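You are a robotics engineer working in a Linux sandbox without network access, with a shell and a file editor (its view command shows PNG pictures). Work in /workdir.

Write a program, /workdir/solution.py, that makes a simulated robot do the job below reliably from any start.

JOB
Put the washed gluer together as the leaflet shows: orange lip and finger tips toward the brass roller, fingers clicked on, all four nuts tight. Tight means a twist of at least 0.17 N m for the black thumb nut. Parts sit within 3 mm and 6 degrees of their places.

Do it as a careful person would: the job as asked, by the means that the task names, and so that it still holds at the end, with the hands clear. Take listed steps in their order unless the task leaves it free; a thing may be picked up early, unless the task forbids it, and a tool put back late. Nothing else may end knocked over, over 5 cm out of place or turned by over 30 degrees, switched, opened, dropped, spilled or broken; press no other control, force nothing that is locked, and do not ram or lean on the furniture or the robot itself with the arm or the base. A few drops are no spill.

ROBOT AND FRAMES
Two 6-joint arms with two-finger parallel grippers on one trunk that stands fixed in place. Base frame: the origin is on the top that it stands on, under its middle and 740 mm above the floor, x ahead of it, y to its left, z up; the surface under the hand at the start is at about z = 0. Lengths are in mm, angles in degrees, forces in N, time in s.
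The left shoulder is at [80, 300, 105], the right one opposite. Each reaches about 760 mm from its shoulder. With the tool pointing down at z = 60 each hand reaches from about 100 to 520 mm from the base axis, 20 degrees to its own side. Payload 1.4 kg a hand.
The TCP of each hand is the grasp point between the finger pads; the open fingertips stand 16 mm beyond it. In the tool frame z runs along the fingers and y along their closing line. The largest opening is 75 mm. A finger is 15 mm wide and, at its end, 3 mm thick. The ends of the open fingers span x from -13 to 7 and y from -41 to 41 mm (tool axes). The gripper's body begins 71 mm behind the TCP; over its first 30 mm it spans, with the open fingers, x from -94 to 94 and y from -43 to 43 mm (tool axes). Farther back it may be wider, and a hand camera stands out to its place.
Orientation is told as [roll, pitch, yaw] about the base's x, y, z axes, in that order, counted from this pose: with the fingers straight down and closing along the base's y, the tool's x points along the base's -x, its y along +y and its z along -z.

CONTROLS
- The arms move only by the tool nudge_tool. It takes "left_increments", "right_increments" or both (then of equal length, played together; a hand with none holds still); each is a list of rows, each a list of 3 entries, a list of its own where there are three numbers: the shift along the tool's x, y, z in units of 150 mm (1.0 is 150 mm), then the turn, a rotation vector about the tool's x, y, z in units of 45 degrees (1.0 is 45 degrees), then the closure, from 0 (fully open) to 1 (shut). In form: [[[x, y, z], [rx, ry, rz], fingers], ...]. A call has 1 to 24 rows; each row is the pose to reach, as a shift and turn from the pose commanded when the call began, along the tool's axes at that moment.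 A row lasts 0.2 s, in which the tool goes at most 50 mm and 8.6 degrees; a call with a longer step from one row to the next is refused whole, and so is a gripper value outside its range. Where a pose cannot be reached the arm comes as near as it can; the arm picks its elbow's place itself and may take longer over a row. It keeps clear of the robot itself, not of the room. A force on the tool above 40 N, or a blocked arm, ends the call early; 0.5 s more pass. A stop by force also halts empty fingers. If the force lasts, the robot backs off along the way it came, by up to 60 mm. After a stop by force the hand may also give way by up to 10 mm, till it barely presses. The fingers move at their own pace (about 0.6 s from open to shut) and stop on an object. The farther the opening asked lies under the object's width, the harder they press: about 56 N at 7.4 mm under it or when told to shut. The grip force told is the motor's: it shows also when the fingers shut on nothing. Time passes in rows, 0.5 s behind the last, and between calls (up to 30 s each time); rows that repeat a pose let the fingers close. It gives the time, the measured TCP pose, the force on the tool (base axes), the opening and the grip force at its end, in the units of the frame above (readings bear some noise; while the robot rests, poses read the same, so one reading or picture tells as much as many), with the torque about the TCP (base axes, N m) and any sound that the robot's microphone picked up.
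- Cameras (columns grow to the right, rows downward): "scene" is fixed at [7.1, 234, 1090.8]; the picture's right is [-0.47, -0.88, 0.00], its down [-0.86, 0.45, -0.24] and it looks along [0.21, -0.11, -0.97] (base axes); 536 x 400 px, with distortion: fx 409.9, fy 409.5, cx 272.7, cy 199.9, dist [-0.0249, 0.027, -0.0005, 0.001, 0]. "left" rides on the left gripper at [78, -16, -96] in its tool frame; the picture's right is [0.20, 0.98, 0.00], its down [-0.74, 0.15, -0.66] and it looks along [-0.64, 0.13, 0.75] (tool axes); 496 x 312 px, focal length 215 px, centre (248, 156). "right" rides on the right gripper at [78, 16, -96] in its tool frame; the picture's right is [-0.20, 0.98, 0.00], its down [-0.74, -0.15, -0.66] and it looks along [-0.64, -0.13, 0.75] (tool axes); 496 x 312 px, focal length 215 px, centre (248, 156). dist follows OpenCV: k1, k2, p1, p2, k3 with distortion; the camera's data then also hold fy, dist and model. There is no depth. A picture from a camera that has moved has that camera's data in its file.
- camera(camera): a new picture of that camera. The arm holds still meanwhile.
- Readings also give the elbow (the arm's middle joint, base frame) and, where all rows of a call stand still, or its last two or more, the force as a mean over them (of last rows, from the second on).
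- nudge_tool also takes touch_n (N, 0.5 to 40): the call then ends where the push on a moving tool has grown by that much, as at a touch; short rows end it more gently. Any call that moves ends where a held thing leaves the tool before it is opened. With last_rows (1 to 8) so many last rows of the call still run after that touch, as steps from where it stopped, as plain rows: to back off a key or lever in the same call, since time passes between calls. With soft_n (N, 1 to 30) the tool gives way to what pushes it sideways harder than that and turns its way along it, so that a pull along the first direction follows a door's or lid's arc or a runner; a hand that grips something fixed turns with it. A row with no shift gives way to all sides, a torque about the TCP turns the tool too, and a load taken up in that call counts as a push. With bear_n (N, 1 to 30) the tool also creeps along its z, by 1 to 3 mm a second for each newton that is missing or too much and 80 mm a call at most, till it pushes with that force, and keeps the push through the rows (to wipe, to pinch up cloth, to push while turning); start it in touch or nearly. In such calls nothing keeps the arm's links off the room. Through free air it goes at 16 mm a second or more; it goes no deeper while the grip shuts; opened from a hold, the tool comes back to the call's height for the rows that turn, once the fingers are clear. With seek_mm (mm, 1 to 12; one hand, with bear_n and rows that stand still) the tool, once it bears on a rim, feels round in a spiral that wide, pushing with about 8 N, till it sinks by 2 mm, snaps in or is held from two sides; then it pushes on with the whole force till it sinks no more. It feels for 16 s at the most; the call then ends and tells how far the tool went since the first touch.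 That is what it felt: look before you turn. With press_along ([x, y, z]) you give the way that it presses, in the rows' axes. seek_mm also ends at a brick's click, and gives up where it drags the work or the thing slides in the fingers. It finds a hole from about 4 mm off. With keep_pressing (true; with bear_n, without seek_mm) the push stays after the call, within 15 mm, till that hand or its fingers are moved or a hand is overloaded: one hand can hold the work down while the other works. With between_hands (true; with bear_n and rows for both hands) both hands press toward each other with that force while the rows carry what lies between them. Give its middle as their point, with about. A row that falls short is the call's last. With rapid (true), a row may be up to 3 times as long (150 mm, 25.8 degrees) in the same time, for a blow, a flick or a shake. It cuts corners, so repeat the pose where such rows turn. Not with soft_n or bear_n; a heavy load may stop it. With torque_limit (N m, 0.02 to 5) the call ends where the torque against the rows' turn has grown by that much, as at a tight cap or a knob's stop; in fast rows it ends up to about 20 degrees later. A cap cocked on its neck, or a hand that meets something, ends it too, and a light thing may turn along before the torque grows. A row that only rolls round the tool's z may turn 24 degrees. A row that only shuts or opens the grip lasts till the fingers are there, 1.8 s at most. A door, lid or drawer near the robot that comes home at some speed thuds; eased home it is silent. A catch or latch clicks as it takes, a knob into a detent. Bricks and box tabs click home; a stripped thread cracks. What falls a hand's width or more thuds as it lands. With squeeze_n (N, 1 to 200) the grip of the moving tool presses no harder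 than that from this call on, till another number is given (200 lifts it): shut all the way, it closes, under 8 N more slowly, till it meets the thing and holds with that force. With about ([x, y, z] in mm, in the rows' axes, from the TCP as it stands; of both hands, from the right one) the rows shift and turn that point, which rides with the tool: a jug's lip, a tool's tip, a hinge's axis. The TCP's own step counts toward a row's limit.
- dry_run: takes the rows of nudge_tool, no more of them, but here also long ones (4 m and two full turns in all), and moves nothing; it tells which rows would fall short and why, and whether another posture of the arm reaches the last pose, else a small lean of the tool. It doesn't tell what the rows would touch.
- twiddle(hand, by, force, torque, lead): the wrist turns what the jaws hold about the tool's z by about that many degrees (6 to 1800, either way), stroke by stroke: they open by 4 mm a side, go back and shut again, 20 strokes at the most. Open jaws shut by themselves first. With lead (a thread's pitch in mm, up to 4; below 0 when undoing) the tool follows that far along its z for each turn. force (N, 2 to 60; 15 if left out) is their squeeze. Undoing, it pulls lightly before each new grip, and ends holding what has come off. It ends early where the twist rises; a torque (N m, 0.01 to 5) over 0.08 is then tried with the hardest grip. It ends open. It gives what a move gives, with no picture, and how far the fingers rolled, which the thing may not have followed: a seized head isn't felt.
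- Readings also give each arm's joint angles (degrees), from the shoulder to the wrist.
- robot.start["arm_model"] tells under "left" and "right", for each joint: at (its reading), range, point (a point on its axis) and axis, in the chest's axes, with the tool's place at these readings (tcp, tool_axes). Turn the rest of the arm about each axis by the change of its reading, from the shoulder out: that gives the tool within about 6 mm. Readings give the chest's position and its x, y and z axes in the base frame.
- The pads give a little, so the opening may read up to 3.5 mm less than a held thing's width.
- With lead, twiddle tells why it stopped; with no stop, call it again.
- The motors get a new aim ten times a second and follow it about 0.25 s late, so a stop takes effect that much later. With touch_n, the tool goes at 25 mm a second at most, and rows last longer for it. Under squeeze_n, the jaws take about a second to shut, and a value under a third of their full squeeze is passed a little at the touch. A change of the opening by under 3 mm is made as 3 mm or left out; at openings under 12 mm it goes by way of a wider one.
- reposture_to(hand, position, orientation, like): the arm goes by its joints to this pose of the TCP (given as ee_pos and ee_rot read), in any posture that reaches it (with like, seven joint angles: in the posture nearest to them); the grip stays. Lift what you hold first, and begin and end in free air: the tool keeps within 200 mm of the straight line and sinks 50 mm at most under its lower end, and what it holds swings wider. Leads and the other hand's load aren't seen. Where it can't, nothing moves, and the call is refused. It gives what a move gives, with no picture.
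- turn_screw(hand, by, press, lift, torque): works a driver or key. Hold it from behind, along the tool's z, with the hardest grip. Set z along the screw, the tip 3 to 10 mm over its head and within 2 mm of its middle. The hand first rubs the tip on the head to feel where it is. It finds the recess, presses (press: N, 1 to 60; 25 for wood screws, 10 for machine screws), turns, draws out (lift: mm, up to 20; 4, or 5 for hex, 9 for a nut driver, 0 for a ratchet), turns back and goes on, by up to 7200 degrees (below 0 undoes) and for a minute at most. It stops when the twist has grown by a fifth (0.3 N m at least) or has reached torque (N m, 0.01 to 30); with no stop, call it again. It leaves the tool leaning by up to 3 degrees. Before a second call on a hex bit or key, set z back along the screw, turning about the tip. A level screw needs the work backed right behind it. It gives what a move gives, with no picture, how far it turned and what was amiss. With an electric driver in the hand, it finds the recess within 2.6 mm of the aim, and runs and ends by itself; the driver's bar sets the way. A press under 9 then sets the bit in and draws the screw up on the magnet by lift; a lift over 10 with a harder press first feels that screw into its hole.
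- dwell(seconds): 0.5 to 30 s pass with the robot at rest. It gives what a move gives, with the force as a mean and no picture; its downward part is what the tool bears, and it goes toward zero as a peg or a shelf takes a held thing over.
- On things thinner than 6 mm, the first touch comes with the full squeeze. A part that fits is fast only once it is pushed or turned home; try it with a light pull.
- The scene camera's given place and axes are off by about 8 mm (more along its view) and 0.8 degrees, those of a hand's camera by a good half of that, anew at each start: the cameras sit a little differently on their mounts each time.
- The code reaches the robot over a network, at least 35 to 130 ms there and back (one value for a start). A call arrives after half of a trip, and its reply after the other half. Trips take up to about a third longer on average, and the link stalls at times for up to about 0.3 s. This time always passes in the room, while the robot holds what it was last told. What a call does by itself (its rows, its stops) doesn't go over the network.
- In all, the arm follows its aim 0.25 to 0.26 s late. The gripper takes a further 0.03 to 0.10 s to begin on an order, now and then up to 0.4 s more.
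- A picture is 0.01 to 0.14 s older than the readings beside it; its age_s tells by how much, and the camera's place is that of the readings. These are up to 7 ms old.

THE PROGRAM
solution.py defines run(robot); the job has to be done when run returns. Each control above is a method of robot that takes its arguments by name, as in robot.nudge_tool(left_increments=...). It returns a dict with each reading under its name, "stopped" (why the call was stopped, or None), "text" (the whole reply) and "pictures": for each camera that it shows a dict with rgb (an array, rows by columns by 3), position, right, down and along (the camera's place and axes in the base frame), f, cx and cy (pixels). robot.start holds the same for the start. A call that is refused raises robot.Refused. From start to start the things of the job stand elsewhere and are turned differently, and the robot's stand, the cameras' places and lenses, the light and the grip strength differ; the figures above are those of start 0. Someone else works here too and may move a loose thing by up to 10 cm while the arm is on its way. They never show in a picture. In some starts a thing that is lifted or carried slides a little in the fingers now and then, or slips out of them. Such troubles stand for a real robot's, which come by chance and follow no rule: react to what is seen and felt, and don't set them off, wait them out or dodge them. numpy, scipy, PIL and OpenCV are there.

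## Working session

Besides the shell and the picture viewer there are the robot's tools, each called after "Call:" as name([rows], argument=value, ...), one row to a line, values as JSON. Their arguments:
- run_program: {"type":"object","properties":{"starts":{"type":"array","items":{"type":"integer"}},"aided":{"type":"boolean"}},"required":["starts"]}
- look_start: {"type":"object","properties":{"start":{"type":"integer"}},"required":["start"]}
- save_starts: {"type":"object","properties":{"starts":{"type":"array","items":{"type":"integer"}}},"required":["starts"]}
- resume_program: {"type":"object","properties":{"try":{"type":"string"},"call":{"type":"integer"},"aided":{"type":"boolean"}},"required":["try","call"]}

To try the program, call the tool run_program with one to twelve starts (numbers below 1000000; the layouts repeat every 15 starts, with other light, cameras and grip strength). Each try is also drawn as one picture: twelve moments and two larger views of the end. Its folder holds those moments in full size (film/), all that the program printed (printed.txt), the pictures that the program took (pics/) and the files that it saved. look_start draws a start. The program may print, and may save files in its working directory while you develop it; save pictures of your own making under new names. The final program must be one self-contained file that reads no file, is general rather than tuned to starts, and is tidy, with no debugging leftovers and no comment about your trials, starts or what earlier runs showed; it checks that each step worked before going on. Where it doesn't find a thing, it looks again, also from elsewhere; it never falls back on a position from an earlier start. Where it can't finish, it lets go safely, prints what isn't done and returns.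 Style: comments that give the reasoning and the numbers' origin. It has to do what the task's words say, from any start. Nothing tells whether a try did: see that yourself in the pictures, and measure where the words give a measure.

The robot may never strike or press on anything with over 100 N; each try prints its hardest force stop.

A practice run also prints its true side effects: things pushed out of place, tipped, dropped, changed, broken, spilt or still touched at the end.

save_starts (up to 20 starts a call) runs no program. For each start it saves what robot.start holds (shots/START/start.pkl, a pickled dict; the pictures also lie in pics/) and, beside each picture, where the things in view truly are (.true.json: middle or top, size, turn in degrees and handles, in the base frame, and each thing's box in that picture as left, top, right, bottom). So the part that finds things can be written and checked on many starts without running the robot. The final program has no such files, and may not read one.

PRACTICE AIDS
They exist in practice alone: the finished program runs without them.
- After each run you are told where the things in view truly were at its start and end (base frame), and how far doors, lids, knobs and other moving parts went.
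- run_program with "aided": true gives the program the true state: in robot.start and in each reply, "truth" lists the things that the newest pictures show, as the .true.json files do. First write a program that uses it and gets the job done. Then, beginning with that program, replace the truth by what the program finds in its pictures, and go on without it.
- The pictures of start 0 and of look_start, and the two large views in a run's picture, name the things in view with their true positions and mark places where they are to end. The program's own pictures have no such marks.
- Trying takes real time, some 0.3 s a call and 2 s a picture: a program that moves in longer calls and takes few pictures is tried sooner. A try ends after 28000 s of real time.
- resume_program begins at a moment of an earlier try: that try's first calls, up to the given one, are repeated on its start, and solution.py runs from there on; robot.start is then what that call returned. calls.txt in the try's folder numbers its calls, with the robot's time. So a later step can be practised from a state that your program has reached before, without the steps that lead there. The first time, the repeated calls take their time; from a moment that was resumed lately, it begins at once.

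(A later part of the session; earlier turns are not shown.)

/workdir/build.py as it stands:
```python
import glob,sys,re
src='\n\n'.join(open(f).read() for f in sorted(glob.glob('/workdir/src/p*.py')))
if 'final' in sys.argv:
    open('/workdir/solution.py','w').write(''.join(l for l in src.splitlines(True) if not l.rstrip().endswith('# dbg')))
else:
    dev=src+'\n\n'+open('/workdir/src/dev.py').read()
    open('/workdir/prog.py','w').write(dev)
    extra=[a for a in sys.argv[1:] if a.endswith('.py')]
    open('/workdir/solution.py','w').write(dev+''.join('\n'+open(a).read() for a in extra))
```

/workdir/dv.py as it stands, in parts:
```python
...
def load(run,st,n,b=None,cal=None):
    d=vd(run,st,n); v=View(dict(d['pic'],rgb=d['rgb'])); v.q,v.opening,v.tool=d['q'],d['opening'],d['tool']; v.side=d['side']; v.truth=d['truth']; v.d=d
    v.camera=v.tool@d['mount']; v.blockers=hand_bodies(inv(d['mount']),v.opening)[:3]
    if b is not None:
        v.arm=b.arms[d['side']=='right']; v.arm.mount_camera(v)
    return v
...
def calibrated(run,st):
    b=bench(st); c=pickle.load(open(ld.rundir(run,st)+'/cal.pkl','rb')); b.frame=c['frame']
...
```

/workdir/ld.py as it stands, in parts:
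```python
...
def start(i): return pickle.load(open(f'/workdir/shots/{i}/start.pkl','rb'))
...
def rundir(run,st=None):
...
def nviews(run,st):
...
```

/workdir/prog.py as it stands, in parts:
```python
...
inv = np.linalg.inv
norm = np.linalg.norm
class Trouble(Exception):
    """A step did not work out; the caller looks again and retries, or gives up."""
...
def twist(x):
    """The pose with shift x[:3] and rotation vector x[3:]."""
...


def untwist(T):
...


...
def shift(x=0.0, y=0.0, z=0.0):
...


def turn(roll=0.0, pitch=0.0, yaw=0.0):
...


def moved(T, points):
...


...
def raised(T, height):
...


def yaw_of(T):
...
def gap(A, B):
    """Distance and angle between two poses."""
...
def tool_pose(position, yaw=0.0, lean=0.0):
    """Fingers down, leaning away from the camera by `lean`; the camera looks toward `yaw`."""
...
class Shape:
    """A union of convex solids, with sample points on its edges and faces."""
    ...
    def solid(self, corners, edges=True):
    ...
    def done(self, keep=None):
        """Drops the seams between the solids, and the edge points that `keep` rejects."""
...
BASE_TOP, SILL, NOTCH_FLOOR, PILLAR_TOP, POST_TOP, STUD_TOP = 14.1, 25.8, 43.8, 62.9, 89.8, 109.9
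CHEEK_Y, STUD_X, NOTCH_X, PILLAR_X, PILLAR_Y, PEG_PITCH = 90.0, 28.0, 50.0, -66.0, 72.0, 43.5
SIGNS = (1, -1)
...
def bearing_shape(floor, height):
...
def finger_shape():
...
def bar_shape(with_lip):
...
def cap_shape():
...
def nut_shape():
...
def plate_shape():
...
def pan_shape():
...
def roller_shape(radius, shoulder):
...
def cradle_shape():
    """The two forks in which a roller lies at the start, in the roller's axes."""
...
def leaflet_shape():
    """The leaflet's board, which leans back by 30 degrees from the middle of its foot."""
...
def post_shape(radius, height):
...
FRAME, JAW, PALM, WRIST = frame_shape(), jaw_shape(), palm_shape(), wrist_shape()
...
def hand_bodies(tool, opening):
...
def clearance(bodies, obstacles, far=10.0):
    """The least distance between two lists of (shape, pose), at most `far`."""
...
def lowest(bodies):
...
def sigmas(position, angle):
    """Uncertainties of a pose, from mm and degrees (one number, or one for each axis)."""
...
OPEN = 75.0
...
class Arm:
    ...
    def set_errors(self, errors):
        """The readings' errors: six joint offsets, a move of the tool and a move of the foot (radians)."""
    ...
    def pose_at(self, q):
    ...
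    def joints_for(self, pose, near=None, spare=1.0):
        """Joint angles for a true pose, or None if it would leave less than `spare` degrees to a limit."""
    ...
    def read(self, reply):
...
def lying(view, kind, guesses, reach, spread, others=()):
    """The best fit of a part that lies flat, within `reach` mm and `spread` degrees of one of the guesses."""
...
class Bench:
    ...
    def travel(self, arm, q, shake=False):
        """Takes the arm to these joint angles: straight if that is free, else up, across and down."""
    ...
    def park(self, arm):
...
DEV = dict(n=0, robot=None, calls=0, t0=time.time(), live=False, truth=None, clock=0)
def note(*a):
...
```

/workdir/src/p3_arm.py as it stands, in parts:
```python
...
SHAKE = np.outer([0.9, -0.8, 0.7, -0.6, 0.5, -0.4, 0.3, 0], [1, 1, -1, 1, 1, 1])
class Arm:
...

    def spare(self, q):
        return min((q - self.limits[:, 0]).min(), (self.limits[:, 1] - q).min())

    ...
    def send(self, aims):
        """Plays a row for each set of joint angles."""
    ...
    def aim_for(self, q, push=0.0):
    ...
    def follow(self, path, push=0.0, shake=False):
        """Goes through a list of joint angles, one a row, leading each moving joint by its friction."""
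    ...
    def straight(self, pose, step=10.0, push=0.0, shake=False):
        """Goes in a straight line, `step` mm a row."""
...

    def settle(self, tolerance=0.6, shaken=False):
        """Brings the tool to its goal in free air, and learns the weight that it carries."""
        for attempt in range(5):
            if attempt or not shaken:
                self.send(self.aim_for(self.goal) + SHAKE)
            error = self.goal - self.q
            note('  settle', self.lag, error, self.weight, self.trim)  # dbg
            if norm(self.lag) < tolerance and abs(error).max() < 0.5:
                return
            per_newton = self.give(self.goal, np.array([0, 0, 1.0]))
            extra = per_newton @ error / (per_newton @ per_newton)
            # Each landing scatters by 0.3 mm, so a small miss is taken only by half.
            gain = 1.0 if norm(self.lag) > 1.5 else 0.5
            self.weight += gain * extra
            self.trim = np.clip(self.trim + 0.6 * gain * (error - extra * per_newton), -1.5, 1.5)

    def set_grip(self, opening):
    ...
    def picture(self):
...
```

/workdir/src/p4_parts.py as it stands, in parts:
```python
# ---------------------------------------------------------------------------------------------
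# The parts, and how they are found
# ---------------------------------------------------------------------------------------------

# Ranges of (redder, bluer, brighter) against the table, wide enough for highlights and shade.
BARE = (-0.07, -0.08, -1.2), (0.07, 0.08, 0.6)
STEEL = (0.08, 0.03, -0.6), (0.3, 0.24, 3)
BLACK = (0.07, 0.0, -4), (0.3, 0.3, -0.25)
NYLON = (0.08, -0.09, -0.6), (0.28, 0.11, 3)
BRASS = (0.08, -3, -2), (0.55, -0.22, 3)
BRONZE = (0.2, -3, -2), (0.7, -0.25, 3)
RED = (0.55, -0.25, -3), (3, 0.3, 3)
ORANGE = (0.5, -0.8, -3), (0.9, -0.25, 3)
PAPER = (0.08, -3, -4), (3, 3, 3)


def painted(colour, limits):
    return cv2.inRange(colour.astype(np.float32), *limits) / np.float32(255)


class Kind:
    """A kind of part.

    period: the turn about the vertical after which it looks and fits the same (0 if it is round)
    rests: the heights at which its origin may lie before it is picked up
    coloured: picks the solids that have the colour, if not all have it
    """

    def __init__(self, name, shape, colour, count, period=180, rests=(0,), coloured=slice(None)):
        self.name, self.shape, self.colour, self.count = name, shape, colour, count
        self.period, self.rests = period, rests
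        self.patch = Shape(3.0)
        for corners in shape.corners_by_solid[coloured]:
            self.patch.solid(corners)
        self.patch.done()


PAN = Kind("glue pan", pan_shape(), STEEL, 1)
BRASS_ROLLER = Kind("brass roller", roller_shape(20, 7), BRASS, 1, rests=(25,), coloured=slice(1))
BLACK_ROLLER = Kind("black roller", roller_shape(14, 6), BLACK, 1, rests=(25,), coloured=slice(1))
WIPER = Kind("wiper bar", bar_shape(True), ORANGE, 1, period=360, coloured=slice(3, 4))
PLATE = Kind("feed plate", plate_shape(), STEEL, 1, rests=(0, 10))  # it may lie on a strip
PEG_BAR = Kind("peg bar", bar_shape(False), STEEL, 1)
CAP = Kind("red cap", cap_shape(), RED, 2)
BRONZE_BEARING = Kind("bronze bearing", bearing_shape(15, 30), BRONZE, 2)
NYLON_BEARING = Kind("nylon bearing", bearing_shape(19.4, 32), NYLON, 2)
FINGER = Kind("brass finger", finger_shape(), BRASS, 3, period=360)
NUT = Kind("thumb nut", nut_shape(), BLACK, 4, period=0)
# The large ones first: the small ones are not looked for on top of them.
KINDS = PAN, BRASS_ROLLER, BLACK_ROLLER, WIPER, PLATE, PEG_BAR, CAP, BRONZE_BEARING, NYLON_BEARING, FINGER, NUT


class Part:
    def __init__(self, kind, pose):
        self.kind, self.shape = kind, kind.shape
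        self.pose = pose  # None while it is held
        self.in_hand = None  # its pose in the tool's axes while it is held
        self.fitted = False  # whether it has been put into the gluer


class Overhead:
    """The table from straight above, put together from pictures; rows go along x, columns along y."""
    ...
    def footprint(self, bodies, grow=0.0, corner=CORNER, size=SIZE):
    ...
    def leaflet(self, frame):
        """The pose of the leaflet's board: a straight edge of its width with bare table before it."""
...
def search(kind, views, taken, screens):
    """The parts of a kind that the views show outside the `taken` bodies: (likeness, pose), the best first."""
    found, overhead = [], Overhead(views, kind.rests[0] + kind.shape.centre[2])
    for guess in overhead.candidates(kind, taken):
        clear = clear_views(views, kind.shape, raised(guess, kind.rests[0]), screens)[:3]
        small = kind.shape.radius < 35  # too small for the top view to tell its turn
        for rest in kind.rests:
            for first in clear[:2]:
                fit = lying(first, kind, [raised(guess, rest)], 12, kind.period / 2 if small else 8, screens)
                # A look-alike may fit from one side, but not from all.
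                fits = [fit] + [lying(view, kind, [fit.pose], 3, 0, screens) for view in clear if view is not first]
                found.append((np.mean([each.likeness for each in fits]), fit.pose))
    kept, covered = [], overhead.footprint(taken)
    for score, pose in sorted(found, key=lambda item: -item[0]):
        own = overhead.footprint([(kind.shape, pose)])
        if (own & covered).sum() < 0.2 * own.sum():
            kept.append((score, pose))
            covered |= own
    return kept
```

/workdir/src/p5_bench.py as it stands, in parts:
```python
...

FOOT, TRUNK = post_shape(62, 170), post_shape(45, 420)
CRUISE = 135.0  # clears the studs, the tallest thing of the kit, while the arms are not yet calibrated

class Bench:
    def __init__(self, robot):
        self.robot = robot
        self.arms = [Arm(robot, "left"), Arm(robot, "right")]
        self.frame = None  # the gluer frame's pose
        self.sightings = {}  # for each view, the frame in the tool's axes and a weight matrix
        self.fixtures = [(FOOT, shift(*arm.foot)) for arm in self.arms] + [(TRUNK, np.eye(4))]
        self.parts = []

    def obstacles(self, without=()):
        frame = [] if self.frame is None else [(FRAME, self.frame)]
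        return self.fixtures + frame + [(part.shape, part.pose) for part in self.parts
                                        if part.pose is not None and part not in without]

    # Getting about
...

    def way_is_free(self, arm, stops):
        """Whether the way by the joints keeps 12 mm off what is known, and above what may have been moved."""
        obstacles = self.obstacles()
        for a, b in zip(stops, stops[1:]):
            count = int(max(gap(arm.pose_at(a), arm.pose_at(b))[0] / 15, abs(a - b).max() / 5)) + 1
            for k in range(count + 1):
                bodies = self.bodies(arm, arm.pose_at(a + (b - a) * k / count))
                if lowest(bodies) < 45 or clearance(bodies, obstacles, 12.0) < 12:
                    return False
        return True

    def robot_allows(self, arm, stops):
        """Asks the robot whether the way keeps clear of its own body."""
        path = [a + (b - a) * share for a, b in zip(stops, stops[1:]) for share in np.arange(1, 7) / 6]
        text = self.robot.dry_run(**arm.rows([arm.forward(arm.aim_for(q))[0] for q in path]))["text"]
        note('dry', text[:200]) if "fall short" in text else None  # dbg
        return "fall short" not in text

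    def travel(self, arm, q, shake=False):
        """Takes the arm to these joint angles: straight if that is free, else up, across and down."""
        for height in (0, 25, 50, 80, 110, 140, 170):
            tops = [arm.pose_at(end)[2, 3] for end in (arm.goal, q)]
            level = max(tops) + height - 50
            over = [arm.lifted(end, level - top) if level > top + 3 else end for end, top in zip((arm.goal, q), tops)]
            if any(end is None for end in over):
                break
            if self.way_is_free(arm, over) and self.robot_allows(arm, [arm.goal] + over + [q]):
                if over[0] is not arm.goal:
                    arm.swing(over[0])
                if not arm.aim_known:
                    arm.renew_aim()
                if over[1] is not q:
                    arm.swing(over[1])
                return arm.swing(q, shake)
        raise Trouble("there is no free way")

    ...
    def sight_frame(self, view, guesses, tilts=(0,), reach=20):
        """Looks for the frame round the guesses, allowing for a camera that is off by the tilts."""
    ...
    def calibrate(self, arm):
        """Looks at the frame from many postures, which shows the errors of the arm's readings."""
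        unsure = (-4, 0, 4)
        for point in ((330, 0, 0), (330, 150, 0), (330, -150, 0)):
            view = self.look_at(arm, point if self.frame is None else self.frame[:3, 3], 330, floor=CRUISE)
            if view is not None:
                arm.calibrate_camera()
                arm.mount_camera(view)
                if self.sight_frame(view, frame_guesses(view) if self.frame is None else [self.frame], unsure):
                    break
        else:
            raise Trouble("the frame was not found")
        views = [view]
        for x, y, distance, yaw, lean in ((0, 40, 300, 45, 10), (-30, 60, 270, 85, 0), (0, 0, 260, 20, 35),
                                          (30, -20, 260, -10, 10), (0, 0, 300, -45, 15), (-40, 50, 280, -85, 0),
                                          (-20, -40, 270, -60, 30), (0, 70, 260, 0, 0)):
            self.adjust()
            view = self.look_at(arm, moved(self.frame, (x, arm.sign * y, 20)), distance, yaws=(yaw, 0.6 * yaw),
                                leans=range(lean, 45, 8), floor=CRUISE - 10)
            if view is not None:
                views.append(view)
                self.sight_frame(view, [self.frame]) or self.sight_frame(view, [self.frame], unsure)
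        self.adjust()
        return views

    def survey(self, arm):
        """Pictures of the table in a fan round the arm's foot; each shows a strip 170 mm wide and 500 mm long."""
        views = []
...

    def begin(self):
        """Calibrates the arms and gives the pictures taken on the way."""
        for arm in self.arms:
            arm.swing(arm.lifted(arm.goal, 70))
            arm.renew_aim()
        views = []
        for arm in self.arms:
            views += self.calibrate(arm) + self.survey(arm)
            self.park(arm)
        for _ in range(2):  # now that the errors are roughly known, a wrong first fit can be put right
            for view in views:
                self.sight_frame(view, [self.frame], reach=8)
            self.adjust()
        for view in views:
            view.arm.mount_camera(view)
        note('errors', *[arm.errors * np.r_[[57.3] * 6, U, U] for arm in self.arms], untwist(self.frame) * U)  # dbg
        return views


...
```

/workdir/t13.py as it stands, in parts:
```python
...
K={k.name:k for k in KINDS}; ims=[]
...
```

View /workdir/v/a.png

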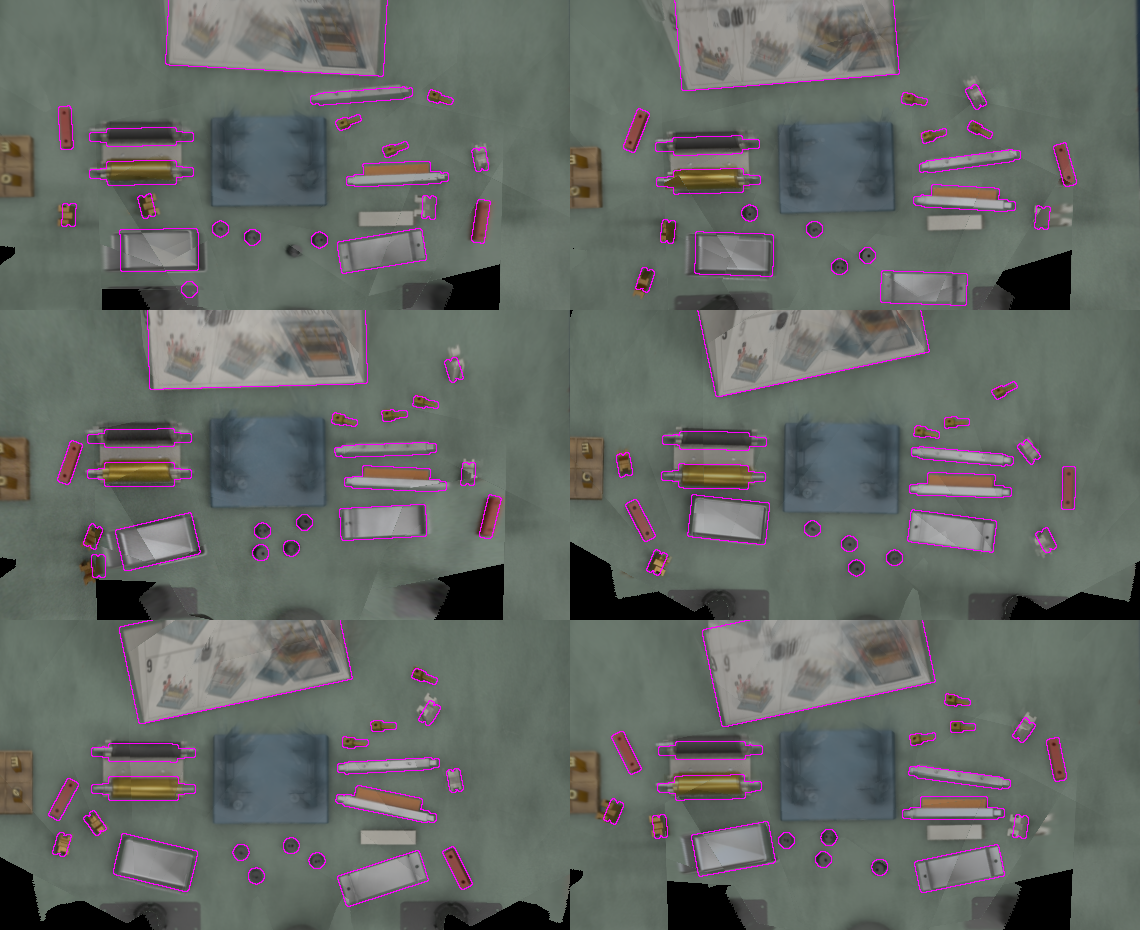

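```bash
cd /workdir && python3 - <<'E'
s=open('src/p4_parts.py').read()
a=s.index("class Kind:"); b=s.index("# The large ones first")
s=s[:a]+'''class Kind:
    """A kind of part.

    seats: its places (x, y, z) in the frame's axes
    entry: the height over its seat at which it enters its guides
    hold: where the fingertips take it (x, y, z), whether they close along "x" or "y", and its width there
    weight: roughly, as the arm's sag showed it
    period: the turn about the vertical after which it looks and fits the same (0 if it is round)
    rests: the heights at which its origin may lie before it is picked up
    coloured: picks the solids that have the colour, if not all have it
    """

    def __init__(self, name, shape, colour, seats, entry, hold, weight=0.0, period=180, rests=(0,),
                 coloured=slice(None)):
        self.name, self.shape, self.colour, self.entry, self.weight = name, shape, colour, entry, weight
        self.seats, self.count = [shift(*seat) for seat in seats], len(seats)
        self.tips, self.across, self.width = hold
        self.period, self.rests = period, rests
        self.patch = Shape(3.0)
        for corners in shape.corners_by_solid[coloured]:
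            self.patch.solid(corners)
        self.patch.done()

    def turns(self):
        return [turn(yaw=yaw) for yaw in range(0, 360, self.period or 45)]

    def grip(self, yaw, lean):
        """The tool's pose in the part's axes. A fingertip is 10.8 mm wide, with its middle at (1.6, 0, 16)."""
        yaw += 90 * (self.across == "x")
        return shift(*self.tips) @ tool_pose((0, 0, 5.4 * abs(np.sin(np.radians(lean)))), yaw, lean) @ shift(-1.6, 0, -16)


def on_cheeks(z):
    return [(0, a * CHEEK_Y, z) for a in SIGNS]


PAN = Kind("glue pan", pan_shape(), STEEL, [(0, 0, BASE_TOP)], 4, ((37, 0, 9), "x", 2))
BRASS_ROLLER = Kind("brass roller", roller_shape(20, 7), BRASS, [(0, 0, SILL + 20)], 15, ((0, 0, -12), "x", 40),
                    rests=(25,), coloured=slice(1))
BLACK_ROLLER = Kind("black roller", roller_shape(14, 6), BLACK, [(0, 0, SILL + 54.4)], 13, ((0, 0, -10), "x", 28),
                    rests=(25,), coloured=slice(1))
WIPER = Kind("wiper bar", bar_shape(True), ORANGE, [(-NOTCH_X, 0, NOTCH_FLOOR - 3)], 22, ((0, 0, 9), "x", 15.8),
             period=360, coloured=slice(3, 4))
PEG_BAR = Kind("peg bar", bar_shape(False), STEEL, [(NOTCH_X, 0, NOTCH_FLOOR - 3)], 17, ((0, 0, 3), "x", 15.8))
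PLATE = Kind("feed plate", plate_shape(), STEEL, [(PILLAR_X, 0, PILLAR_TOP)], 10, ((0, 0, -1), "x", 56),
             rests=(0, 10))  # it may lie on a strip
CAP = Kind("red cap", cap_shape(), RED, on_cheeks(POST_TOP), 22.5, ((0, 0, 1.5), "y", 17.8))
BRONZE_BEARING = Kind("bronze bearing", bearing_shape(15, 30), BRONZE, on_cheeks(SILL), 64, ((0, 0, 12), "y", 19))
NYLON_BEARING = Kind("nylon bearing", bearing_shape(19.4, 32), NYLON, on_cheeks(SILL + 30), 34, ((0, 0, 12), "y", 19))
FINGER = Kind("brass finger", finger_shape(), BRASS, [(NOTCH_X, a * PEG_PITCH, NOTCH_FLOOR + 13) for a in (-1, 0, 1)],
              6.5, ((0, 0, 3), "y", 13.8), period=360)
NUT = Kind("thumb nut", nut_shape(), BLACK, [(b * STUD_X, a * CHEEK_Y, POST_TOP + 10) for a in SIGNS for b in SIGNS],
           12.5, ((0, 0, 2), "y", 24.4), period=0)
'''+s[b:]
s=s.replace('''        if (own & covered).sum() < 0.2 * own.sum():
            kept.append((score, pose))
            covered |= own
    return kept
''','''        if (own & covered).sum() < 0.2 * own.sum():
            # The kit's parts lie on the table; look-alikes of other kits stand in their trays.
            ring = (overhead.footprint([(kind.shape, pose)], 24) > own) & overhead.seen
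            kept.append((score * min(1.0, 0.7 + overhead.bare[ring].mean()), pose))
            covered |= own
    return sorted(kept, key=lambda item: -item[0])
''')
open('src/p4_parts.py','w').write(s)

s=open('src/p5_bench.py').read()
s=s.replace('''FOOT, TRUNK = post_shape(62, 170), post_shape(45, 420)
''','''FOOT, TRUNK, LEAFLET, CRADLE = post_shape(62, 170), post_shape(45, 420), leaflet_shape(), cradle_shape()
''')
s=s.replace('''        self.parts = []

    def obstacles(self, without=()):
        frame = [] if self.frame is None else [(FRAME, self.frame)]
        return self.fixtures + frame + [(part.shape, part.pose) for part in self.parts
                                        if part.pose is not None and part not in without]
''','''        # Until the leaflet is found, the hands keep out of all the room behind the frame.
        self.leaflet = [(LEAFLET, shift(440, y)) for y in (-130, 230)]
        self.parts = []
        self.bare = None  # a top view of the table, for finding a spot to put something down

    def screens(self):
        return self.leaflet + ([] if self.frame is None else [(FRAME, self.frame)])

    def obstacles(self, without=()):
        return self.fixtures + self.screens() + [(part.shape, part.pose) for part in self.parts
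                                                 if part.pose is not None and part not in without]
''')
a=s.index("    def way_is_free"); b=s.index("    def robot_allows")
s=s[:a]+'''    def way_is_free(self, arm, a, b, margin, floor):
        """Whether the way by the joints keeps `margin` off what is known, and above `floor`."""
        obstacles = self.obstacles()
        count = int(max(gap(arm.pose_at(a), arm.pose_at(b))[0] / 15, abs(a - b).max() / 5)) + 1
        for k in range(count + 1):
            bodies = self.bodies(arm, arm.pose_at(a + (b - a) * k / count))
            if lowest(bodies) < floor or clearance(bodies, obstacles, 12.0) < margin:
                return False
        return True

'''+s[b:]
s=s.replace('''            if self.way_is_free(arm, over) and self.robot_allows(arm, [arm.goal] + over + [q]):
''','''            # The way across stays above the loose parts (32 mm), since they may have been moved.
            if (self.way_is_free(arm, *over, 12, 45) and self.way_is_free(arm, arm.goal, over[0], start_margin, -5)
                    and self.way_is_free(arm, over[1], q, 2, 0) and self.robot_allows(arm, [arm.goal] + over + [q])):
''')
s=s.replace('''        for height in (0, 25, 50, 80, 110, 140, 170):
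''','''        start_margin = min(2, clearance(self.bodies(arm, arm.pose_at(arm.goal)), self.obstacles()) - 0.5)
        for height in (0, 25, 50, 65, 80, 100, 120, 140, 170, 200):
''')
s=s.replace('''    def begin(self):
        """Calibrates the arms and gives the pictures taken on the way."""''','''    def begin(self):
        """Calibrates the arms, and finds the leaflet and the parts in the pictures taken on the way."""''')
s=s.replace('''        return views


def frame_guesses''','''        self.bare = Overhead(views, 0)
        self.leaflet = [(LEAFLET, pose) for pose in self.bare.leaflet(self.frame)] or self.leaflet
        for kind in KINDS:
            self.take_stock(kind, views)
        self.fixtures += [(CRADLE, part.pose) for part in self.parts if part.kind in (BRASS_ROLLER, BLACK_ROLLER)]

    # Finding the parts

    def missing(self, kind):
        return kind.count - sum(part.kind is kind for part in self.parts)

    def take_stock(self, kind, views):
        """Adds those parts of a kind that the views show and that are not yet known."""
        taken = [body for body in self.obstacles() if body[0] is not CRADLE]
        found = search(kind, views, taken, self.screens())
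        note('stock', kind.name, *[f'{s:.2f}@{p[0, 3]:.0f},{p[1, 3]:.0f},{p[2, 3]:.0f},{yaw_of(p):.0f}' for s, p in found[:self.missing(kind) + 1]])  # dbg
        self.parts += [Part(kind, pose) for score, pose in found[:self.missing(kind)] if score > 0.55]


def frame_guesses''')
s=s.replace("unsure = (-4, 0, 4)","unsure = (-5, 0, 5), 36").replace("else [self.frame], unsure):","else [self.frame], *unsure):").replace("self.sight_frame(view, [self.frame], unsure)","self.sight_frame(view, [self.frame], *unsure)")
open('src/p5_bench.py','w').write(s)

open('src/p6_plans.py','w').write('''# ---------------------------------------------------------------------------------------------
# Choosing grips
# ---------------------------------------------------------------------------------------------

PICK_GAP, RELEASE_GAP = 12.0, 6.0  # by how much the fingers stand wider than the part
HOVER = 45.0  # the fingertips then clear the tallest loose part


class Grip:
    """A way of holding a part: the arm, and the tool's pose in the part's axes."""

    def __init__(self, arm, kind, yaw, lean):
        self.arm, self.kind, self.yaw, self.lean = arm, kind, yaw, lean
        self.tool = kind.grip(yaw, lean)

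    def cost(self, pose, rise, gap_width, obstacles):
        """How awkward it is to hold the part at this pose and to lift it by `rise`; infinite if it cannot be done."""
        tool = pose @ self.tool
        low = self.arm.joints_for(tool, spare=2.5)
        high = None if low is None else self.arm.joints_for(raised(tool, rise), low, spare=2.5)
        if high is None:
            return np.inf
        opening = min(OPEN, self.kind.width + gap_width)
        room = min(clearance(hand_bodies(raised(tool, height), opening), obstacles, 6.0)
                   for height in np.linspace(0, rise, 4))
        if room < 0.5:
            return np.inf
        spare = min(self.arm.spare(low), self.arm.spare(high))
        far = norm(tool[:2, 3] - self.arm.foot[:2])  # a stretched arm is softer, a folded one meets its own foot
        return (self.lean / 25) ** 2 + 4 / spare + 1 / room + (far / 450) ** 4 + (150 / far) ** 4


class Plan:
    """One move of a part: the grip, and where the part is put down (`seated` if that is in the gluer)."""

    def __init__(self, cost, part, grip, target, seated):
        self.cost, self.part, self.grip, self.target, self.seated = cost, part, grip, target, seated


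class Planner:
    def __init__(self, bench):
        self.bench = bench

    def grips(self, kind):
        yaws = range(0, 360, 180 if kind.period else 45)
        return [Grip(arm, kind, yaw, lean) for arm in self.bench.arms for yaw in yaws for lean in range(-14, 50, 7)]

    def next_move(self, kind, seat):
        """The best way to get one of the loose parts of a kind to its seat, or else toward it."""
        bench, grips = self.bench, self.grips(kind)
        seats = [bench.frame @ seat @ each for each in kind.turns()]
        obstacles = bench.obstacles()
        endings = {}
        for grip in grips:
            cost, k = min((grip.cost(pose, kind.entry + 14, RELEASE_GAP, obstacles), k) for k, pose in enumerate(seats))
            if cost < np.inf:
                endings[grip] = cost, seats[k]
        starts = [(grip.cost(part.pose, HOVER, PICK_GAP, bench.obstacles([part])), part, grip)
                  for part in bench.parts if part.kind is kind and not part.fitted for grip in grips]
        starts = sorted((start for start in starts if start[0] < np.inf), key=lambda start: start[0])
        plans = [Plan(cost + endings[grip][0], part, grip, endings[grip][1], True)
                 for cost, part, grip in starts if grip in endings]
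        if plans:
            return min(plans, key=lambda plan: plan.cost)
        return self.relay(starts, sorted(endings, key=lambda grip: endings[grip][0]))

    def relay(self, starts, final_grips):
        """A spot on the table to which one grip can bring the part and from which another can seat it."""
        bench = self.bench
        for cost, part, grip in starts[:6]:
            obstacles, plans = bench.obstacles([part]), []
            for spot in self.free_spots(part, [grip.arm] + [each.arm for each in final_grips[:1]]):
                for yaw in range(0, 360, 20):
                    pose = spot @ turn(yaw=yaw)
                    there = grip.cost(pose, HOVER, RELEASE_GAP, obstacles)
                    if there < np.inf:
                        onward = min(each.cost(pose, HOVER, PICK_GAP, obstacles) for each in final_grips[:3])
                        plans.append(Plan(cost + there + onward, part, grip, pose, False))
                if sum(plan.cost < np.inf for plan in plans) > 5:
                    break
            best = min(plans, key=lambda plan: plan.cost, default=None)
            if best and best.cost < np.inf:
                return best
        raise Trouble("there is no way to take it there")

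    def free_spots(self, part, arms):
        """Spots of bare table, the handiest for these arms first."""
        bench, top = self.bench, self.bench.bare
        gone = top.footprint([(each.shape, each.first_pose) for each in bench.parts], 12)
        free = ((cv2.medianBlur(top.bare.astype(np.uint8), 5) | gone) > top.footprint(bench.obstacles([part])))
        room = cv2.distanceTransform(free.astype(np.uint8), cv2.DIST_L2, 5) * top.CELL
        spots = []
        for row, column in np.argwhere(room[::10, ::10] > norm(part.shape.corners[:, :2], axis=1).max() + 8) * 10:
            point = top.CORNER + top.CELL * np.array([row, column])
            far = [norm(point - arm.foot[:2]) for arm in arms]
            if point[0] > 130 and min(far) > 180:
                spots.append((max(far) - 2 * min(room[row, column], 50), shift(*point)))
        return [spot for _, spot in sorted(spots, key=lambda item: item[0])[:12]]
''')
s=open('src/p4_parts.py').read()
s=s.replace("        self.pose = pose  # None while it is held\n","        self.pose = pose  # None while it is held\n        self.first_pose = pose\n")
open('src/p4_parts.py','w').write(s)
E
cat >> dv.py <<'E'
def stocked(run,st):
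    b=calibrated(run,st); V=[load(run,st,n,b) for n in range(nviews(run,st))]; V=[v for v in V if v.opening>70]
    L,P=pickle.load(open(ld.rundir(run,st)+'/found.pkl','rb')); K={k.name:k for k in KINDS}
    if run==12:
        for v in V: v.camera=raised(v.camera,2.1)
        for a in b.arms:
            e=a.errors.copy(); e[14]+=2.1; a.set_errors(e)
    b.leaflet=[(LEAFLET,l) for l in L]; b.parts=[Part(K[n],p) for n,p in P]; b.bare=Overhead(V,0)
    b.fixtures += [(CRADLE, part.pose) for part in b.parts if part.kind in (BRASS_ROLLER, BLACK_ROLLER)]
    return b
E
cat > t14.py <<'E'
from dv import *
import sys
ORDER=PAN,BRONZE_BEARING,BRASS_ROLLER,WIPER,PEG_BAR,FINGER,NYLON_BEARING,BLACK_ROLLER,CAP,NUT,PLATE
def test(run,st):
    b=stocked(run,st); pl=Planner(b); out=f'{st} '; t0=time.time()
    for k in ORDER:
        out+=f'|{k.name.split()[0][:5]} '
        for seat in k.seats:
            for i in range(3):
                try: p=pl.next_move(k,seat)
                except Trouble as e: out+='FAIL '; break
                p.part.pose=p.target; p.part.fitted=p.seated; out+=f"{p.grip.arm.side[0].upper()}{p.grip.lean}:{p.cost:.0f}"+(' ' if p.seated else '>')
                if p.seated: break
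    return out+f' {time.time()-t0:.0f}s'
if __name__=='__main__':
    from multiprocessing import Pool
    J=[(13,s) for s in (17,18,19,24,26,28,29)]+[(12,s) for s in (15,16,20,21,22,23,25,27)]
    for o in Pool(2).starmap(test,J[:int(sys.argv[1])]): print(o)
E
python3 build.py && export OMP_NUM_THREADS=1 OPENBLAS_NUM_THREADS=1 && python3 t14.py 15
```

```text
multiprocessing.pool.RemoteTraceback: 
"""
Traceback (most recent call last):
  File "/workdir/t14.py", line 10, in test
    try: p=pl.next_move(k,seat)
           ~~~~~~~~~~~~^^^^^^^^
  File "/workdir/prog.py", line 1356, in next_move
    return self.relay(starts, sorted(endings, key=lambda grip: endings[grip][0]))
           ~~~~~~~~~~^^^^^^^^^^^^^^^^^^^^^^^^^^^^^^^^^^^^^^^^^^^^^^^^^^^^^^^^^^^^
  File "/workdir/prog.py", line 1368, in relay
    onward = min(each.cost(pose, HOVER, PICK_GAP, obstacles) for each in final_grips[:3])
ValueError: min() iterable argument is empty
"""

The above exception was the direct cause of the following exception:

Traceback (most recent call last):
  File "/workdir/t14.py", line 18, in <module>
    for o in Pool(2).starmap(test,J[:int(sys.argv[1])]): print(o)
             ~~~~~~~~~~~~~~~^^^^^^^^^^^^^^^^^^^^^^^^^^^
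ValueError: min() iterable argument is empty
```

```bash
cd /workdir && sed -i 's/for each in final_grips\[:3\])$/for each in final_grips[:3])/; s/        for cost, part, grip in starts\[:6\]:/        for cost, part, grip in starts[:6] if final_grips else ():/' src/p6_plans.py && python3 build.py && export OMP_NUM_THREADS=1 OPENBLAS_NUM_THREADS=1 && python3 t14.py 15 2>&1 | tail -20
```

```text
17 |glue FAIL |bronz L7:2 L14:4 |brass L7:2 |wiper R7:2 |peg R21:5 |brass R14:3 R28:5 R7:3>L7:2 |nylon R42:9 R7:3 |black L7:2 |red L7:2 R14:2 |thumb L7:2 L7:1 R14:2 R7:2 |feed R7:2  40s
18 |glue FAIL |bronz L7:2 L14:4 |brass L7:2 |wiper R7:2 |peg R14:3 |brass R14:3 R21:4 R-7:3>L7:2 |nylon R42:9 R-7:3>R7:2 |black L7:2 |red L7:2 R-14:4>R7:2 |thumb L7:2 L7:1 R14:2 L14:3 |feed R7:2  46s
19 |glue FAIL |bronz L7:1 L14:3 |brass L7:2 |wiper R7:2 |peg R21:5 |brass R14:3 R21:5 R42:11 |nylon R42:9 R14:3 |black L7:2 |red L7:2 R14:2 |thumb L7:2 L7:1 R14:3 L14:3 |feed L7:2  41s
24 |glue FAIL |bronz L7:2 L-14:4>R7:2 |brass L7:2 |wiper R7:2 |peg R21:5 |brass R14:3 R21:5 R28:6 |nylon R42:9 R7:2 |black L7:2 |red L7:2 R-14:4>R14:3 |thumb L7:2 L7:1 R14:3 L14:3 |feed R7:3  45s
26 |glue FAIL |bronz L7:2 L28:6 |brass L7:2 |wiper R7:2 |peg R21:5 |brass R14:3 R21:4 R35:7 |nylon R49:11 R14:3 |black L7:2 |red L7:2 R14:2 |thumb L7:2 L7:2 R14:3 L14:3 |feed R7:2  40s
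28 |glue FAIL |bronz L7:2 L14:4 |brass L7:2 |wiper R7:2 |peg R14:4 |brass R14:3 R28:5 R0:3>L14:3 |nylon R42:9 R7:2 |black L7:2 |red L7:2 FAIL |thumb L7:2 L7:1 R14:2 L14:3 |feed L7:2  41s
29 |glue FAIL |bronz L7:2 L14:3 |brass L7:2 |wiper R7:2 |peg R21:5 |brass R14:4 R21:5 R28:7 |nylon R42:9 R7:3 |black L7:2 |red L7:2 FAIL |thumb L7:2 L7:1 R14:2 R7:2 |feed R7:3  40s
15 |glue FAIL |bronz L7:2 L28:5 |brass L7:2 |wiper R7:2 |peg R14:3 |brass R14:3 R21:5 R28:6 |nylon R42:9 R7:3 |black L7:2 |red L7:2 R7:2 |thumb L14:2 L7:2 R14:2 L14:3 |feed R7:2  38s
16 |glue FAIL |bronz L7:2 L-7:4>R14:3 |brass L7:2 |wiper R14:3 |peg R21:6 |brass R14:4 R21:5 R35:8 |nylon R49:11 R14:4 |black L7:2 |red L7:2 R14:3 |thumb L7:2 L7:2 R14:3 R14:2 |feed R14:3  42s
20 |glue FAIL |bronz L7:1 L0:2>R7:2 |brass L7:2 |wiper R7:2 |peg R21:6 |brass R14:3 R21:5 R28:6 |nylon R42:9 R7:2 |black L7:2 |red L7:2 R0:3>R14:3 |thumb L7:2 L7:2 R14:2 R49:10 |feed R7:3  41s
21 |glue FAIL |bronz L0:2 L7:3 |brass L7:1 |wiper R7:2 |peg R21:5 |brass R14:3 R21:4 R28:6 |nylon R42:9 R0:3>R7:2 |black L0:1 |red L7:2 R14:2 |thumb L7:1 L0:1 R14:2 L7:3 |feed L7:2  43s
22 |glue FAIL |bronz L7:2 L14:3 |brass L7:2 |wiper R14:3 |peg R21:5 |brass R14:4 R21:5 R35:8 |nylon R49:11 R0:3>R14:3 |black L7:2 |red L7:2 R14:3 |thumb L7:2 L7:1 R14:3 L14:3 |feed R7:3  41s
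23 |glue FAIL |bronz L7:1 L-7:3>R7:2 |brass L7:2 |wiper R7:2 |peg R14:3 |brass R14:3 R14:4 R28:6 |nylon R42:9 R7:2 |black L0:2 |red L7:2 FAIL |thumb L7:2 L7:1 R14:2 L14:3 |feed R7:2  44s
25 |glue FAIL |bronz L7:2 L14:5 |brass L7:2 |wiper R7:2 |peg R21:5 |brass R14:3 R21:5 R28:7 |nylon R42:9 R7:3 |black L7:2 |red L7:2 R-14:4>R14:3 |thumb L7:2 L7:1 R14:2 L14:3 |feed R7:2  39s
27 |glue FAIL |bronz L7:1 L-14:4>R14:3 |brass L7:2 |wiper R14:2 |peg R21:5 |brass R21:4 R21:5 R28:8 |nylon R42:9 R28:5 |black L7:2 |red L7:2 FAIL |thumb L7:2 L7:1 R14:2 L14:2 |feed L7:2  38s
```

```bash
cd /workdir && python3 - <<'E'
s=open('src/p4_parts.py').read()
s=s.replace('''hold: where the fingertips take it (x, y, z), whether''','''hold: where the fingertips may take it (a list of x, y, z), whether''')
a=s.index("    def grip(self"); b=s.index("def on_cheeks")
s=s[:a].rstrip()+"\n\n\n"+s[b:]
import re
s=re.sub(r'\(\((0, 0, [-0-9.]+)\), "',r'([(\1)], "',s)
s=s.replace('4, ((37, 0, 9), "x", 2))','4,\n           ([(a * 37, y, 15) for a in SIGNS for y in (-12, 0, 12)], "x", 2))')
s=s.replace('22.5, ([(0, 0, 1.5)], "y", 17.8))','22.5, ([(x, 0, 1.5) for x in (0, -25, 25)], "y", 17.8))')
s=s.replace("        self.fitted = False","        self.refused = set()  # grips with which the robot would not go to it\n        self.fitted = False")
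open('src/p4_parts.py','w').write(s)
s=open('src/p6_plans.py').read()
s=s.replace('''    def __init__(self, arm, kind, yaw, lean):
        self.arm, self.kind, self.yaw, self.lean = arm, kind, yaw, lean
        self.tool = kind.grip(yaw, lean)
''','''    def __init__(self, arm, kind, tips, yaw, lean):
        self.arm, self.kind, self.tips, self.lean, self.key = arm, kind, tips, lean, (arm.side, tips, yaw, lean)
        # A fingertip is 10.8 mm wide, with its middle at (1.6, 0, 16) in the tool's axes.
        corner = 5.4 * abs(np.sin(np.radians(lean)))
        self.tool = shift(*tips) @ tool_pose((0, 0, corner), yaw + 90 * (kind.across == "x"), lean) @ shift(-1.6, 0, -16)
''')
s=s.replace("        return (self.lean / 25) ** 2 + 4 / spare + 1 / room + (far / 450) ** 4 + (150 / far) ** 4",
"        off_centre = norm(self.tips[:2]) / 12\n        return (self.lean / 25) ** 2 + 4 / spare + 1 / room + (far / 450) ** 4 + (150 / far) ** 4 + off_centre")
s=s.replace("return [Grip(arm, kind, yaw, lean) for arm in self.bench.arms for yaw in yaws for lean in range(-14, 50, 7)]",
"return [Grip(arm, kind, tips, yaw, lean) for arm in self.bench.arms for tips in kind.tips\n                for yaw in yaws for lean in range(-42, 43, 7)]")
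s=s.replace("if part.kind is kind and not part.fitted for grip in grips]","if part.kind is kind and not part.fitted\n                  for grip in grips if grip.key not in part.refused]")
a=s.index("        if plans:\n"); b=s.index("    def relay")
s=s[:a]+'''        # From a hand that leans far, the camera sees the seat too flatly: a stop on the way is better.
        upright = [plan for plan in plans if abs(plan.grip.lean) <= 21]
        if upright:
            return min(upright, key=lambda plan: plan.cost)
        final_grips = sorted(endings, key=lambda grip: endings[grip][0])
        plans += self.relays(starts, [grip for grip in final_grips if abs(grip.lean) <= 21 or not plans][:3])
        if not plans:
            raise Trouble("there is no way to take it there")
        return min(plans, key=lambda plan: (plan.seated, plan.cost))

    def relays(self, starts, final_grips):
        """Moves to spots on the table from which one of the final grips can take the part on."""
        plans = []
        for cost, part, grip in starts[:6] if final_grips else ():
            obstacles = self.bench.obstacles([part])
            for spot in self.free_spots(part, (grip.arm, final_grips[0].arm)):
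                for yaw in range(0, 360, 20):
                    pose = spot @ turn(yaw=yaw)
                    total = cost + grip.cost(pose, HOVER, RELEASE_GAP, obstacles)
                    if total < np.inf:
                        total += min(each.cost(pose, HOVER, PICK_GAP, obstacles) for each in final_grips)
                    if total < np.inf:
                        plans.append(Plan(total, part, grip, pose, False))
                if len(plans) > 8:
                    return plans
        return plans

'''+s[s.index("    def free_spots"):]
open('src/p6_plans.py','w').write(s)
E
python3 build.py && export OMP_NUM_THREADS=1 OPENBLAS_NUM_THREADS=1 && python3 t14.py 8 2>&1 | tail -20
```

```text
17 |glue L7:8 |bronz L7:3 L14:5 |brass L7:2 |wiper R7:2 |peg R21:5 |brass R14:3 R7:3>L7:2 R28:5>L7:2 |nylon R0:2>L7:2 R7:3 |black L7:2 |red L7:2 R14:2 |thumb L7:2 L7:1 R14:2 R7:2 |feed R7:2  55s
18 |glue L7:8 |bronz L7:3 L14:5 |brass L7:2 |wiper R7:2 |peg R14:4 |brass R14:3 R21:4 R-7:3>L7:2 |nylon R7:3>L7:2 R-7:3>R7:2 |black L7:2 |red L7:2 R-14:4>R7:2 |thumb L7:2 L7:1 R14:2 L14:3 |feed R7:2  64s
19 |glue L7:8 |bronz L7:2 L14:4 |brass L7:2 |wiper R7:2 |peg R21:5 |brass R14:3 R21:5 L14:4>L7:2 |nylon R0:2>L7:2 R14:3 |black L7:2 |red L7:2 R14:2 |thumb L7:2 L7:1 R14:3 L14:3 |feed L7:2  58s
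24 |glue L7:8 |bronz L7:3 L-14:4>R7:3 |brass L7:2 |wiper R7:2 |peg R21:5 |brass R14:3 R21:5 R28:5>L7:2 |nylon R0:2>L7:1 R7:2 |black L7:2 |red L7:2 R-14:4>R14:3 |thumb L7:2 L7:1 R14:3 L14:3 |feed R7:3  63s
26 |glue L7:8 |bronz L7:3 L0:2>R7:3 |brass L7:2 |wiper R7:2 |peg R21:5 |brass R14:3 R21:4 R-14:3>L7:2 |nylon R0:2>L7:2 R14:3 |black L7:2 |red L7:2 R14:2 |thumb L7:2 L7:2 R14:3 L14:3 |feed R7:2  60s
28 |glue L7:8 |bronz L7:3 L14:5 |brass L7:2 |wiper R7:2 |peg R14:4 |brass R14:3 R21:6 R0:3>L14:3 |nylon R0:2>L7:1 R7:2 |black L7:2 |red L7:2 R-21:9>R7:3 |thumb L7:2 L7:1 R14:2 L14:3 |feed L7:2  62s
29 |glue L7:9 |bronz L7:3 L14:4 |brass L7:2 |wiper R7:2 |peg R21:5 |brass R14:4 R21:5 R21:5>L7:2 |nylon R0:2>L7:2 R7:3 |black L7:2 |red L7:2 R-28:11>R14:3 |thumb L7:2 L7:1 R14:2 R7:2 |feed R7:3  62s
15 |glue L7:8 |bronz L7:3 L0:2>R7:3 |brass L7:2 |wiper R7:2 |peg R14:3 |brass R14:3 R21:5 R-14:3>L7:2 |nylon R0:2>L7:2 R7:3 |black L7:2 |red L7:2 R7:2 |thumb L14:2 L7:2 R14:2 L14:3 |feed R7:2  58s
```

```bash
cd /workdir && cat > src/p7_handling.py <<'E'
# ---------------------------------------------------------------------------------------------
# Picking up and putting in
# ---------------------------------------------------------------------------------------------

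# Offsets (mm) to try when a part does not go in; the fits leave about 0.5 mm each way.
SEARCH = [(0, 0), (0, 0), (0, 0.8), (0, -0.8), (0.8, 0), (-0.8, 0), (0, 1.6), (0, -1.6), (0.9, 0.9), (-0.9, -0.9),
          (0.9, -0.9), (-0.9, 0.9), (1.6, 0), (-1.6, 0)]


class Handler:
    def __init__(self, bench):
        self.bench = bench

    # Measuring

    def see_frame(self, view, extra=()):
        """The frame's pose in the axes of this picture, in which the arm's remaining errors cancel."""
        bench = self.bench
        others = [(part.shape, part.pose) for part in bench.parts if part.fitted] + list(extra)
        fit = view.fit(FRAME, bench.frame, sigmas(1.5, 0.3), view.tool, others, reaches=(4, 3, 2, 1.5, 1.5))
        note('  frame', fit.share, fit.count, untwist(inv(view.tool) @ fit.pose @ inv(bench.frame) @ view.tool) * U)  # dbg
        return fit.pose if fit.share > 0.5 else bench.frame

    def see_lying(self, view, part, reach):
        """Refines the pose of a loose part."""
        others = self.bench.obstacles([part])
        fit = lying(view, part.kind, [part.pose], reach, reach, others)
        note('  lying', fit.share, fit.likeness, fit.count, untwist(inv(part.pose) @ fit.pose) * U)  # dbg
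        if fit.likeness < 0.5:
            return False
        part.pose = fit.pose
        return True

    def see_held(self, view, part):
        """Refines a held part's place in the hand. Flat pads leave it free to slide in x and z and to swing about y."""
        expected = view.tool @ part.in_hand
        sigma = sigmas((1.5, 0.3, 1.0), (0.7, 2, 0.7))
        fit = view.fit(part.shape, expected, sigma, view.tool, reaches=(4, 3, 2, 1.5, 1.5))
        note('  held', fit.share, fit.count, untwist(inv(view.tool) @ fit.pose @ inv(part.in_hand)) * U)  # dbg
        part.in_hand = inv(view.tool) @ fit.pose

    # Picking up

    def pick(self, part, grip):
        bench, arm, kind = self.bench, grip.arm, part.kind
        for other in bench.arms:
            if other is not arm:
                bench.park(other)
        bench.travel(arm, arm.needs(raised(part.pose @ grip.tool, HOVER)))
        arm.set_grip(kind.width + PICK_GAP)
        if not self.see_lying(arm.picture(), part, 6):
            raise Trouble("it is not where it was")
        arm.go(raised(part.pose @ grip.tool, 6))
        if not self.see_lying(arm.picture(), part, 2):
            raise Trouble("it is not where it was")
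        arm.straight(part.pose @ grip.tool, step=3)
        note('  at grasp', arm.lag)  # dbg
        arm.set_grip(0)
        note('  closed', arm.opening, arm.lag, DEV['reply'][arm.side + '_finger_force'])  # dbg
        if not kind.width - 4 < arm.opening < kind.width + 3:
            raise Trouble("the fingers did not get hold of it")
        # The pads centre the part and square it up.
        slack = untwist(inv(arm.pose) @ part.pose @ grip.tool)
        part.in_hand = twist(slack * [1, 0, 1, 0, 1, 0]) @ inv(grip.tool)
        arm.held, part.pose = part, None
        arm.weight, arm.load_point = kind.weight, moved(part.in_hand, part.shape.centre)
        arm.go(raised(arm.pose_at(arm.goal), HOVER))
        note('  lifted', arm.weight, arm.opening)  # dbg
        self.see_held(arm.picture(), part)

    # Putting down

    def let_go(self, arm, pose, rise):
        part = arm.held
        arm.goal, arm.weight = arm.q, 0.0
        arm.send([arm.aim_for(arm.goal)] * 2)
        arm.set_grip(part.kind.width + RELEASE_GAP)
        arm.held, part.pose, arm.load_point = None, pose, np.zeros(3)
        note('  released', arm.lag)  # dbg
        arm.straight(raised(arm.pose_at(arm.goal), rise), step=8)

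    def put_down(self, arm, pose):
        part = arm.held
        self.bench.travel(arm, arm.needs(raised(pose, HOVER) @ inv(part.in_hand)))
        self.see_held(arm.picture(), part)
        arm.go(raised(pose, 8) @ inv(part.in_hand))
        arm.straight(raised(pose, -3) @ inv(part.in_hand), step=3)
        note('  down', arm.lag)  # dbg
        self.let_go(arm, shift(*(arm.pose @ part.in_hand)[:2, 3]) @ turn(yaw=yaw_of(pose)), HOVER)

    def line_up(self, arm, seat, height):
        """Brings the held part over its seat (frame's axes), and gives the seat's pose as this arm sees it."""
        part, target = arm.held, self.bench.frame @ seat
        for _ in range(3):
            arm.go(raised(target, height) @ inv(part.in_hand))
            view = arm.picture()
            self.see_held(view, part)
            held = view.tool @ part.in_hand
            target = self.see_frame(view, [(part.shape, held)]) @ seat
            distance, angle = gap(raised(target, height), held)
            note('  line up', untwist(inv(raised(target, height)) @ held) * U)  # dbg
            if distance < 1.5 and angle < 1.5:
                break
        return target

    def height_over(self, arm, target):
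        return (inv(target) @ arm.pose @ arm.held.in_hand)[2, 3]

    def sink(self, arm, target, stages):
        """Lowers the held part through the given heights over its seat; false where it is held up."""
        for height in stages:
            arm.straight(raised(target, height) @ inv(arm.held.in_hand), step=3)
            if self.height_over(arm, target) > max(height, 0) + 1.5:
                note('  held up', height, untwist(inv(target) @ arm.pose @ arm.held.in_hand) * U)  # dbg
                arm.shake()
            note('  sink', height, untwist(inv(target) @ arm.pose @ arm.held.in_hand) * U)  # dbg
            if self.height_over(arm, target) > max(height, 0) + 1.5:
                return False
        return True

    def insert(self, arm, seat):
        part, entry = arm.held, arm.held.kind.entry
        self.bench.travel(arm, arm.needs(raised(self.bench.frame @ seat, entry + 14) @ inv(part.in_hand)))
        self.line_up(arm, seat, entry + 14)
        for dx, dy in SEARCH:
            target = shift(dx, dy) @ self.line_up(arm, seat, entry + 5)
            arm.go(raised(target, entry + 4) @ inv(part.in_hand), tolerance=0.4)
            if self.sink(arm, target, list(np.arange(entry - 6, 2, -12)) + [-4]):
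                return target
        raise Trouble("it does not go in")

    def check_seated(self, arm, part, seat):
        view = arm.picture()
        target = self.see_frame(view, [(part.shape, part.pose)]) @ seat
        others = [(FRAME, target @ inv(seat))] + [(each.shape, each.pose) for each in self.bench.parts if each.fitted and each is not part]
        fit = view.fit(part.shape, target, sigmas(2, 2), others=others, reaches=(4, 3, 2, 1.5, 1.5))
        note('  seated', fit.share, fit.count, untwist(inv(target) @ fit.pose) * U)  # dbg
E
python3 - <<'E'
s=open('/workdir/src/p3_arm.py').read()
s=s.replace('''    def spare(self, q):''','''    def needs(self, pose):
        q = self.joints_for(pose, spare=0.5)
        if q is None:
            raise Trouble("it is out of reach")
        return q

    def spare(self, q):''')
s=s.replace('''    def settle(self, tolerance=0.6, shaken=False):
        """Brings the tool to its goal in free air, and learns the weight that it carries."""
        for attempt in range(5):
            if attempt or not shaken:
                self.send(self.aim_for(self.goal) + SHAKE)
''','''    def shake(self):
        self.send(self.aim_for(self.goal) + SHAKE)

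    def go(self, pose, tolerance=0.7):
        """Goes straight to a pose in free air and settles there; on the way it learns the weight that it carries."""
        self.straight(pose, shake=True)
        for attempt in range(5):
            if attempt:
                self.shake()
''')
open('/workdir/src/p3_arm.py','w').write(s)
E
cat > e2.py <<'E'
@guarded
def run(robot):
    b = Bench(robot); h = Handler(b); pl = Planner(b)
    DEV['world'] = lambda: dict(frame=b.frame, parts=[(p.kind.name, p.pose, p.in_hand, p.fitted) for p in b.parts], leaflet=[p for _, p in b.leaflet])
    b.begin()
    for k in PAN,BRONZE_BEARING,BRASS_ROLLER,WIPER,PEG_BAR,FINGER,NYLON_BEARING,BLACK_ROLLER,CAP,PLATE:
        for seat in k.seats:
            for i in range(3):
                p = pl.next_move(k, seat); arm = p.grip.arm
                note('==', k.name, p.grip.key, p.seated, untwist(p.target)*U)
                h.pick(p.part, p.grip)
                if not p.seated:
                    h.put_down(arm, p.target); continue
                s = inv(b.frame) @ p.target
                t = h.insert(arm, s)
                if k is FINGER:
                    for f in (5, 10, 15, 20, 25, 30, 15, 0):
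                        arm.follow([arm.goal]*2, push=f); note('  push', f, untwist(inv(t) @ arm.pose @ arm.held.in_hand) * U, DEV['reply'][arm.side+'_wrist_force'])
                h.let_go(arm, p.target, k.entry + 14); p.part.fitted = True
                h.check_seated(arm, p.part, s)
                break
    for a in b.arms: b.park(a)
E
python3 build.py e2.py
```

```text
(no output)
```

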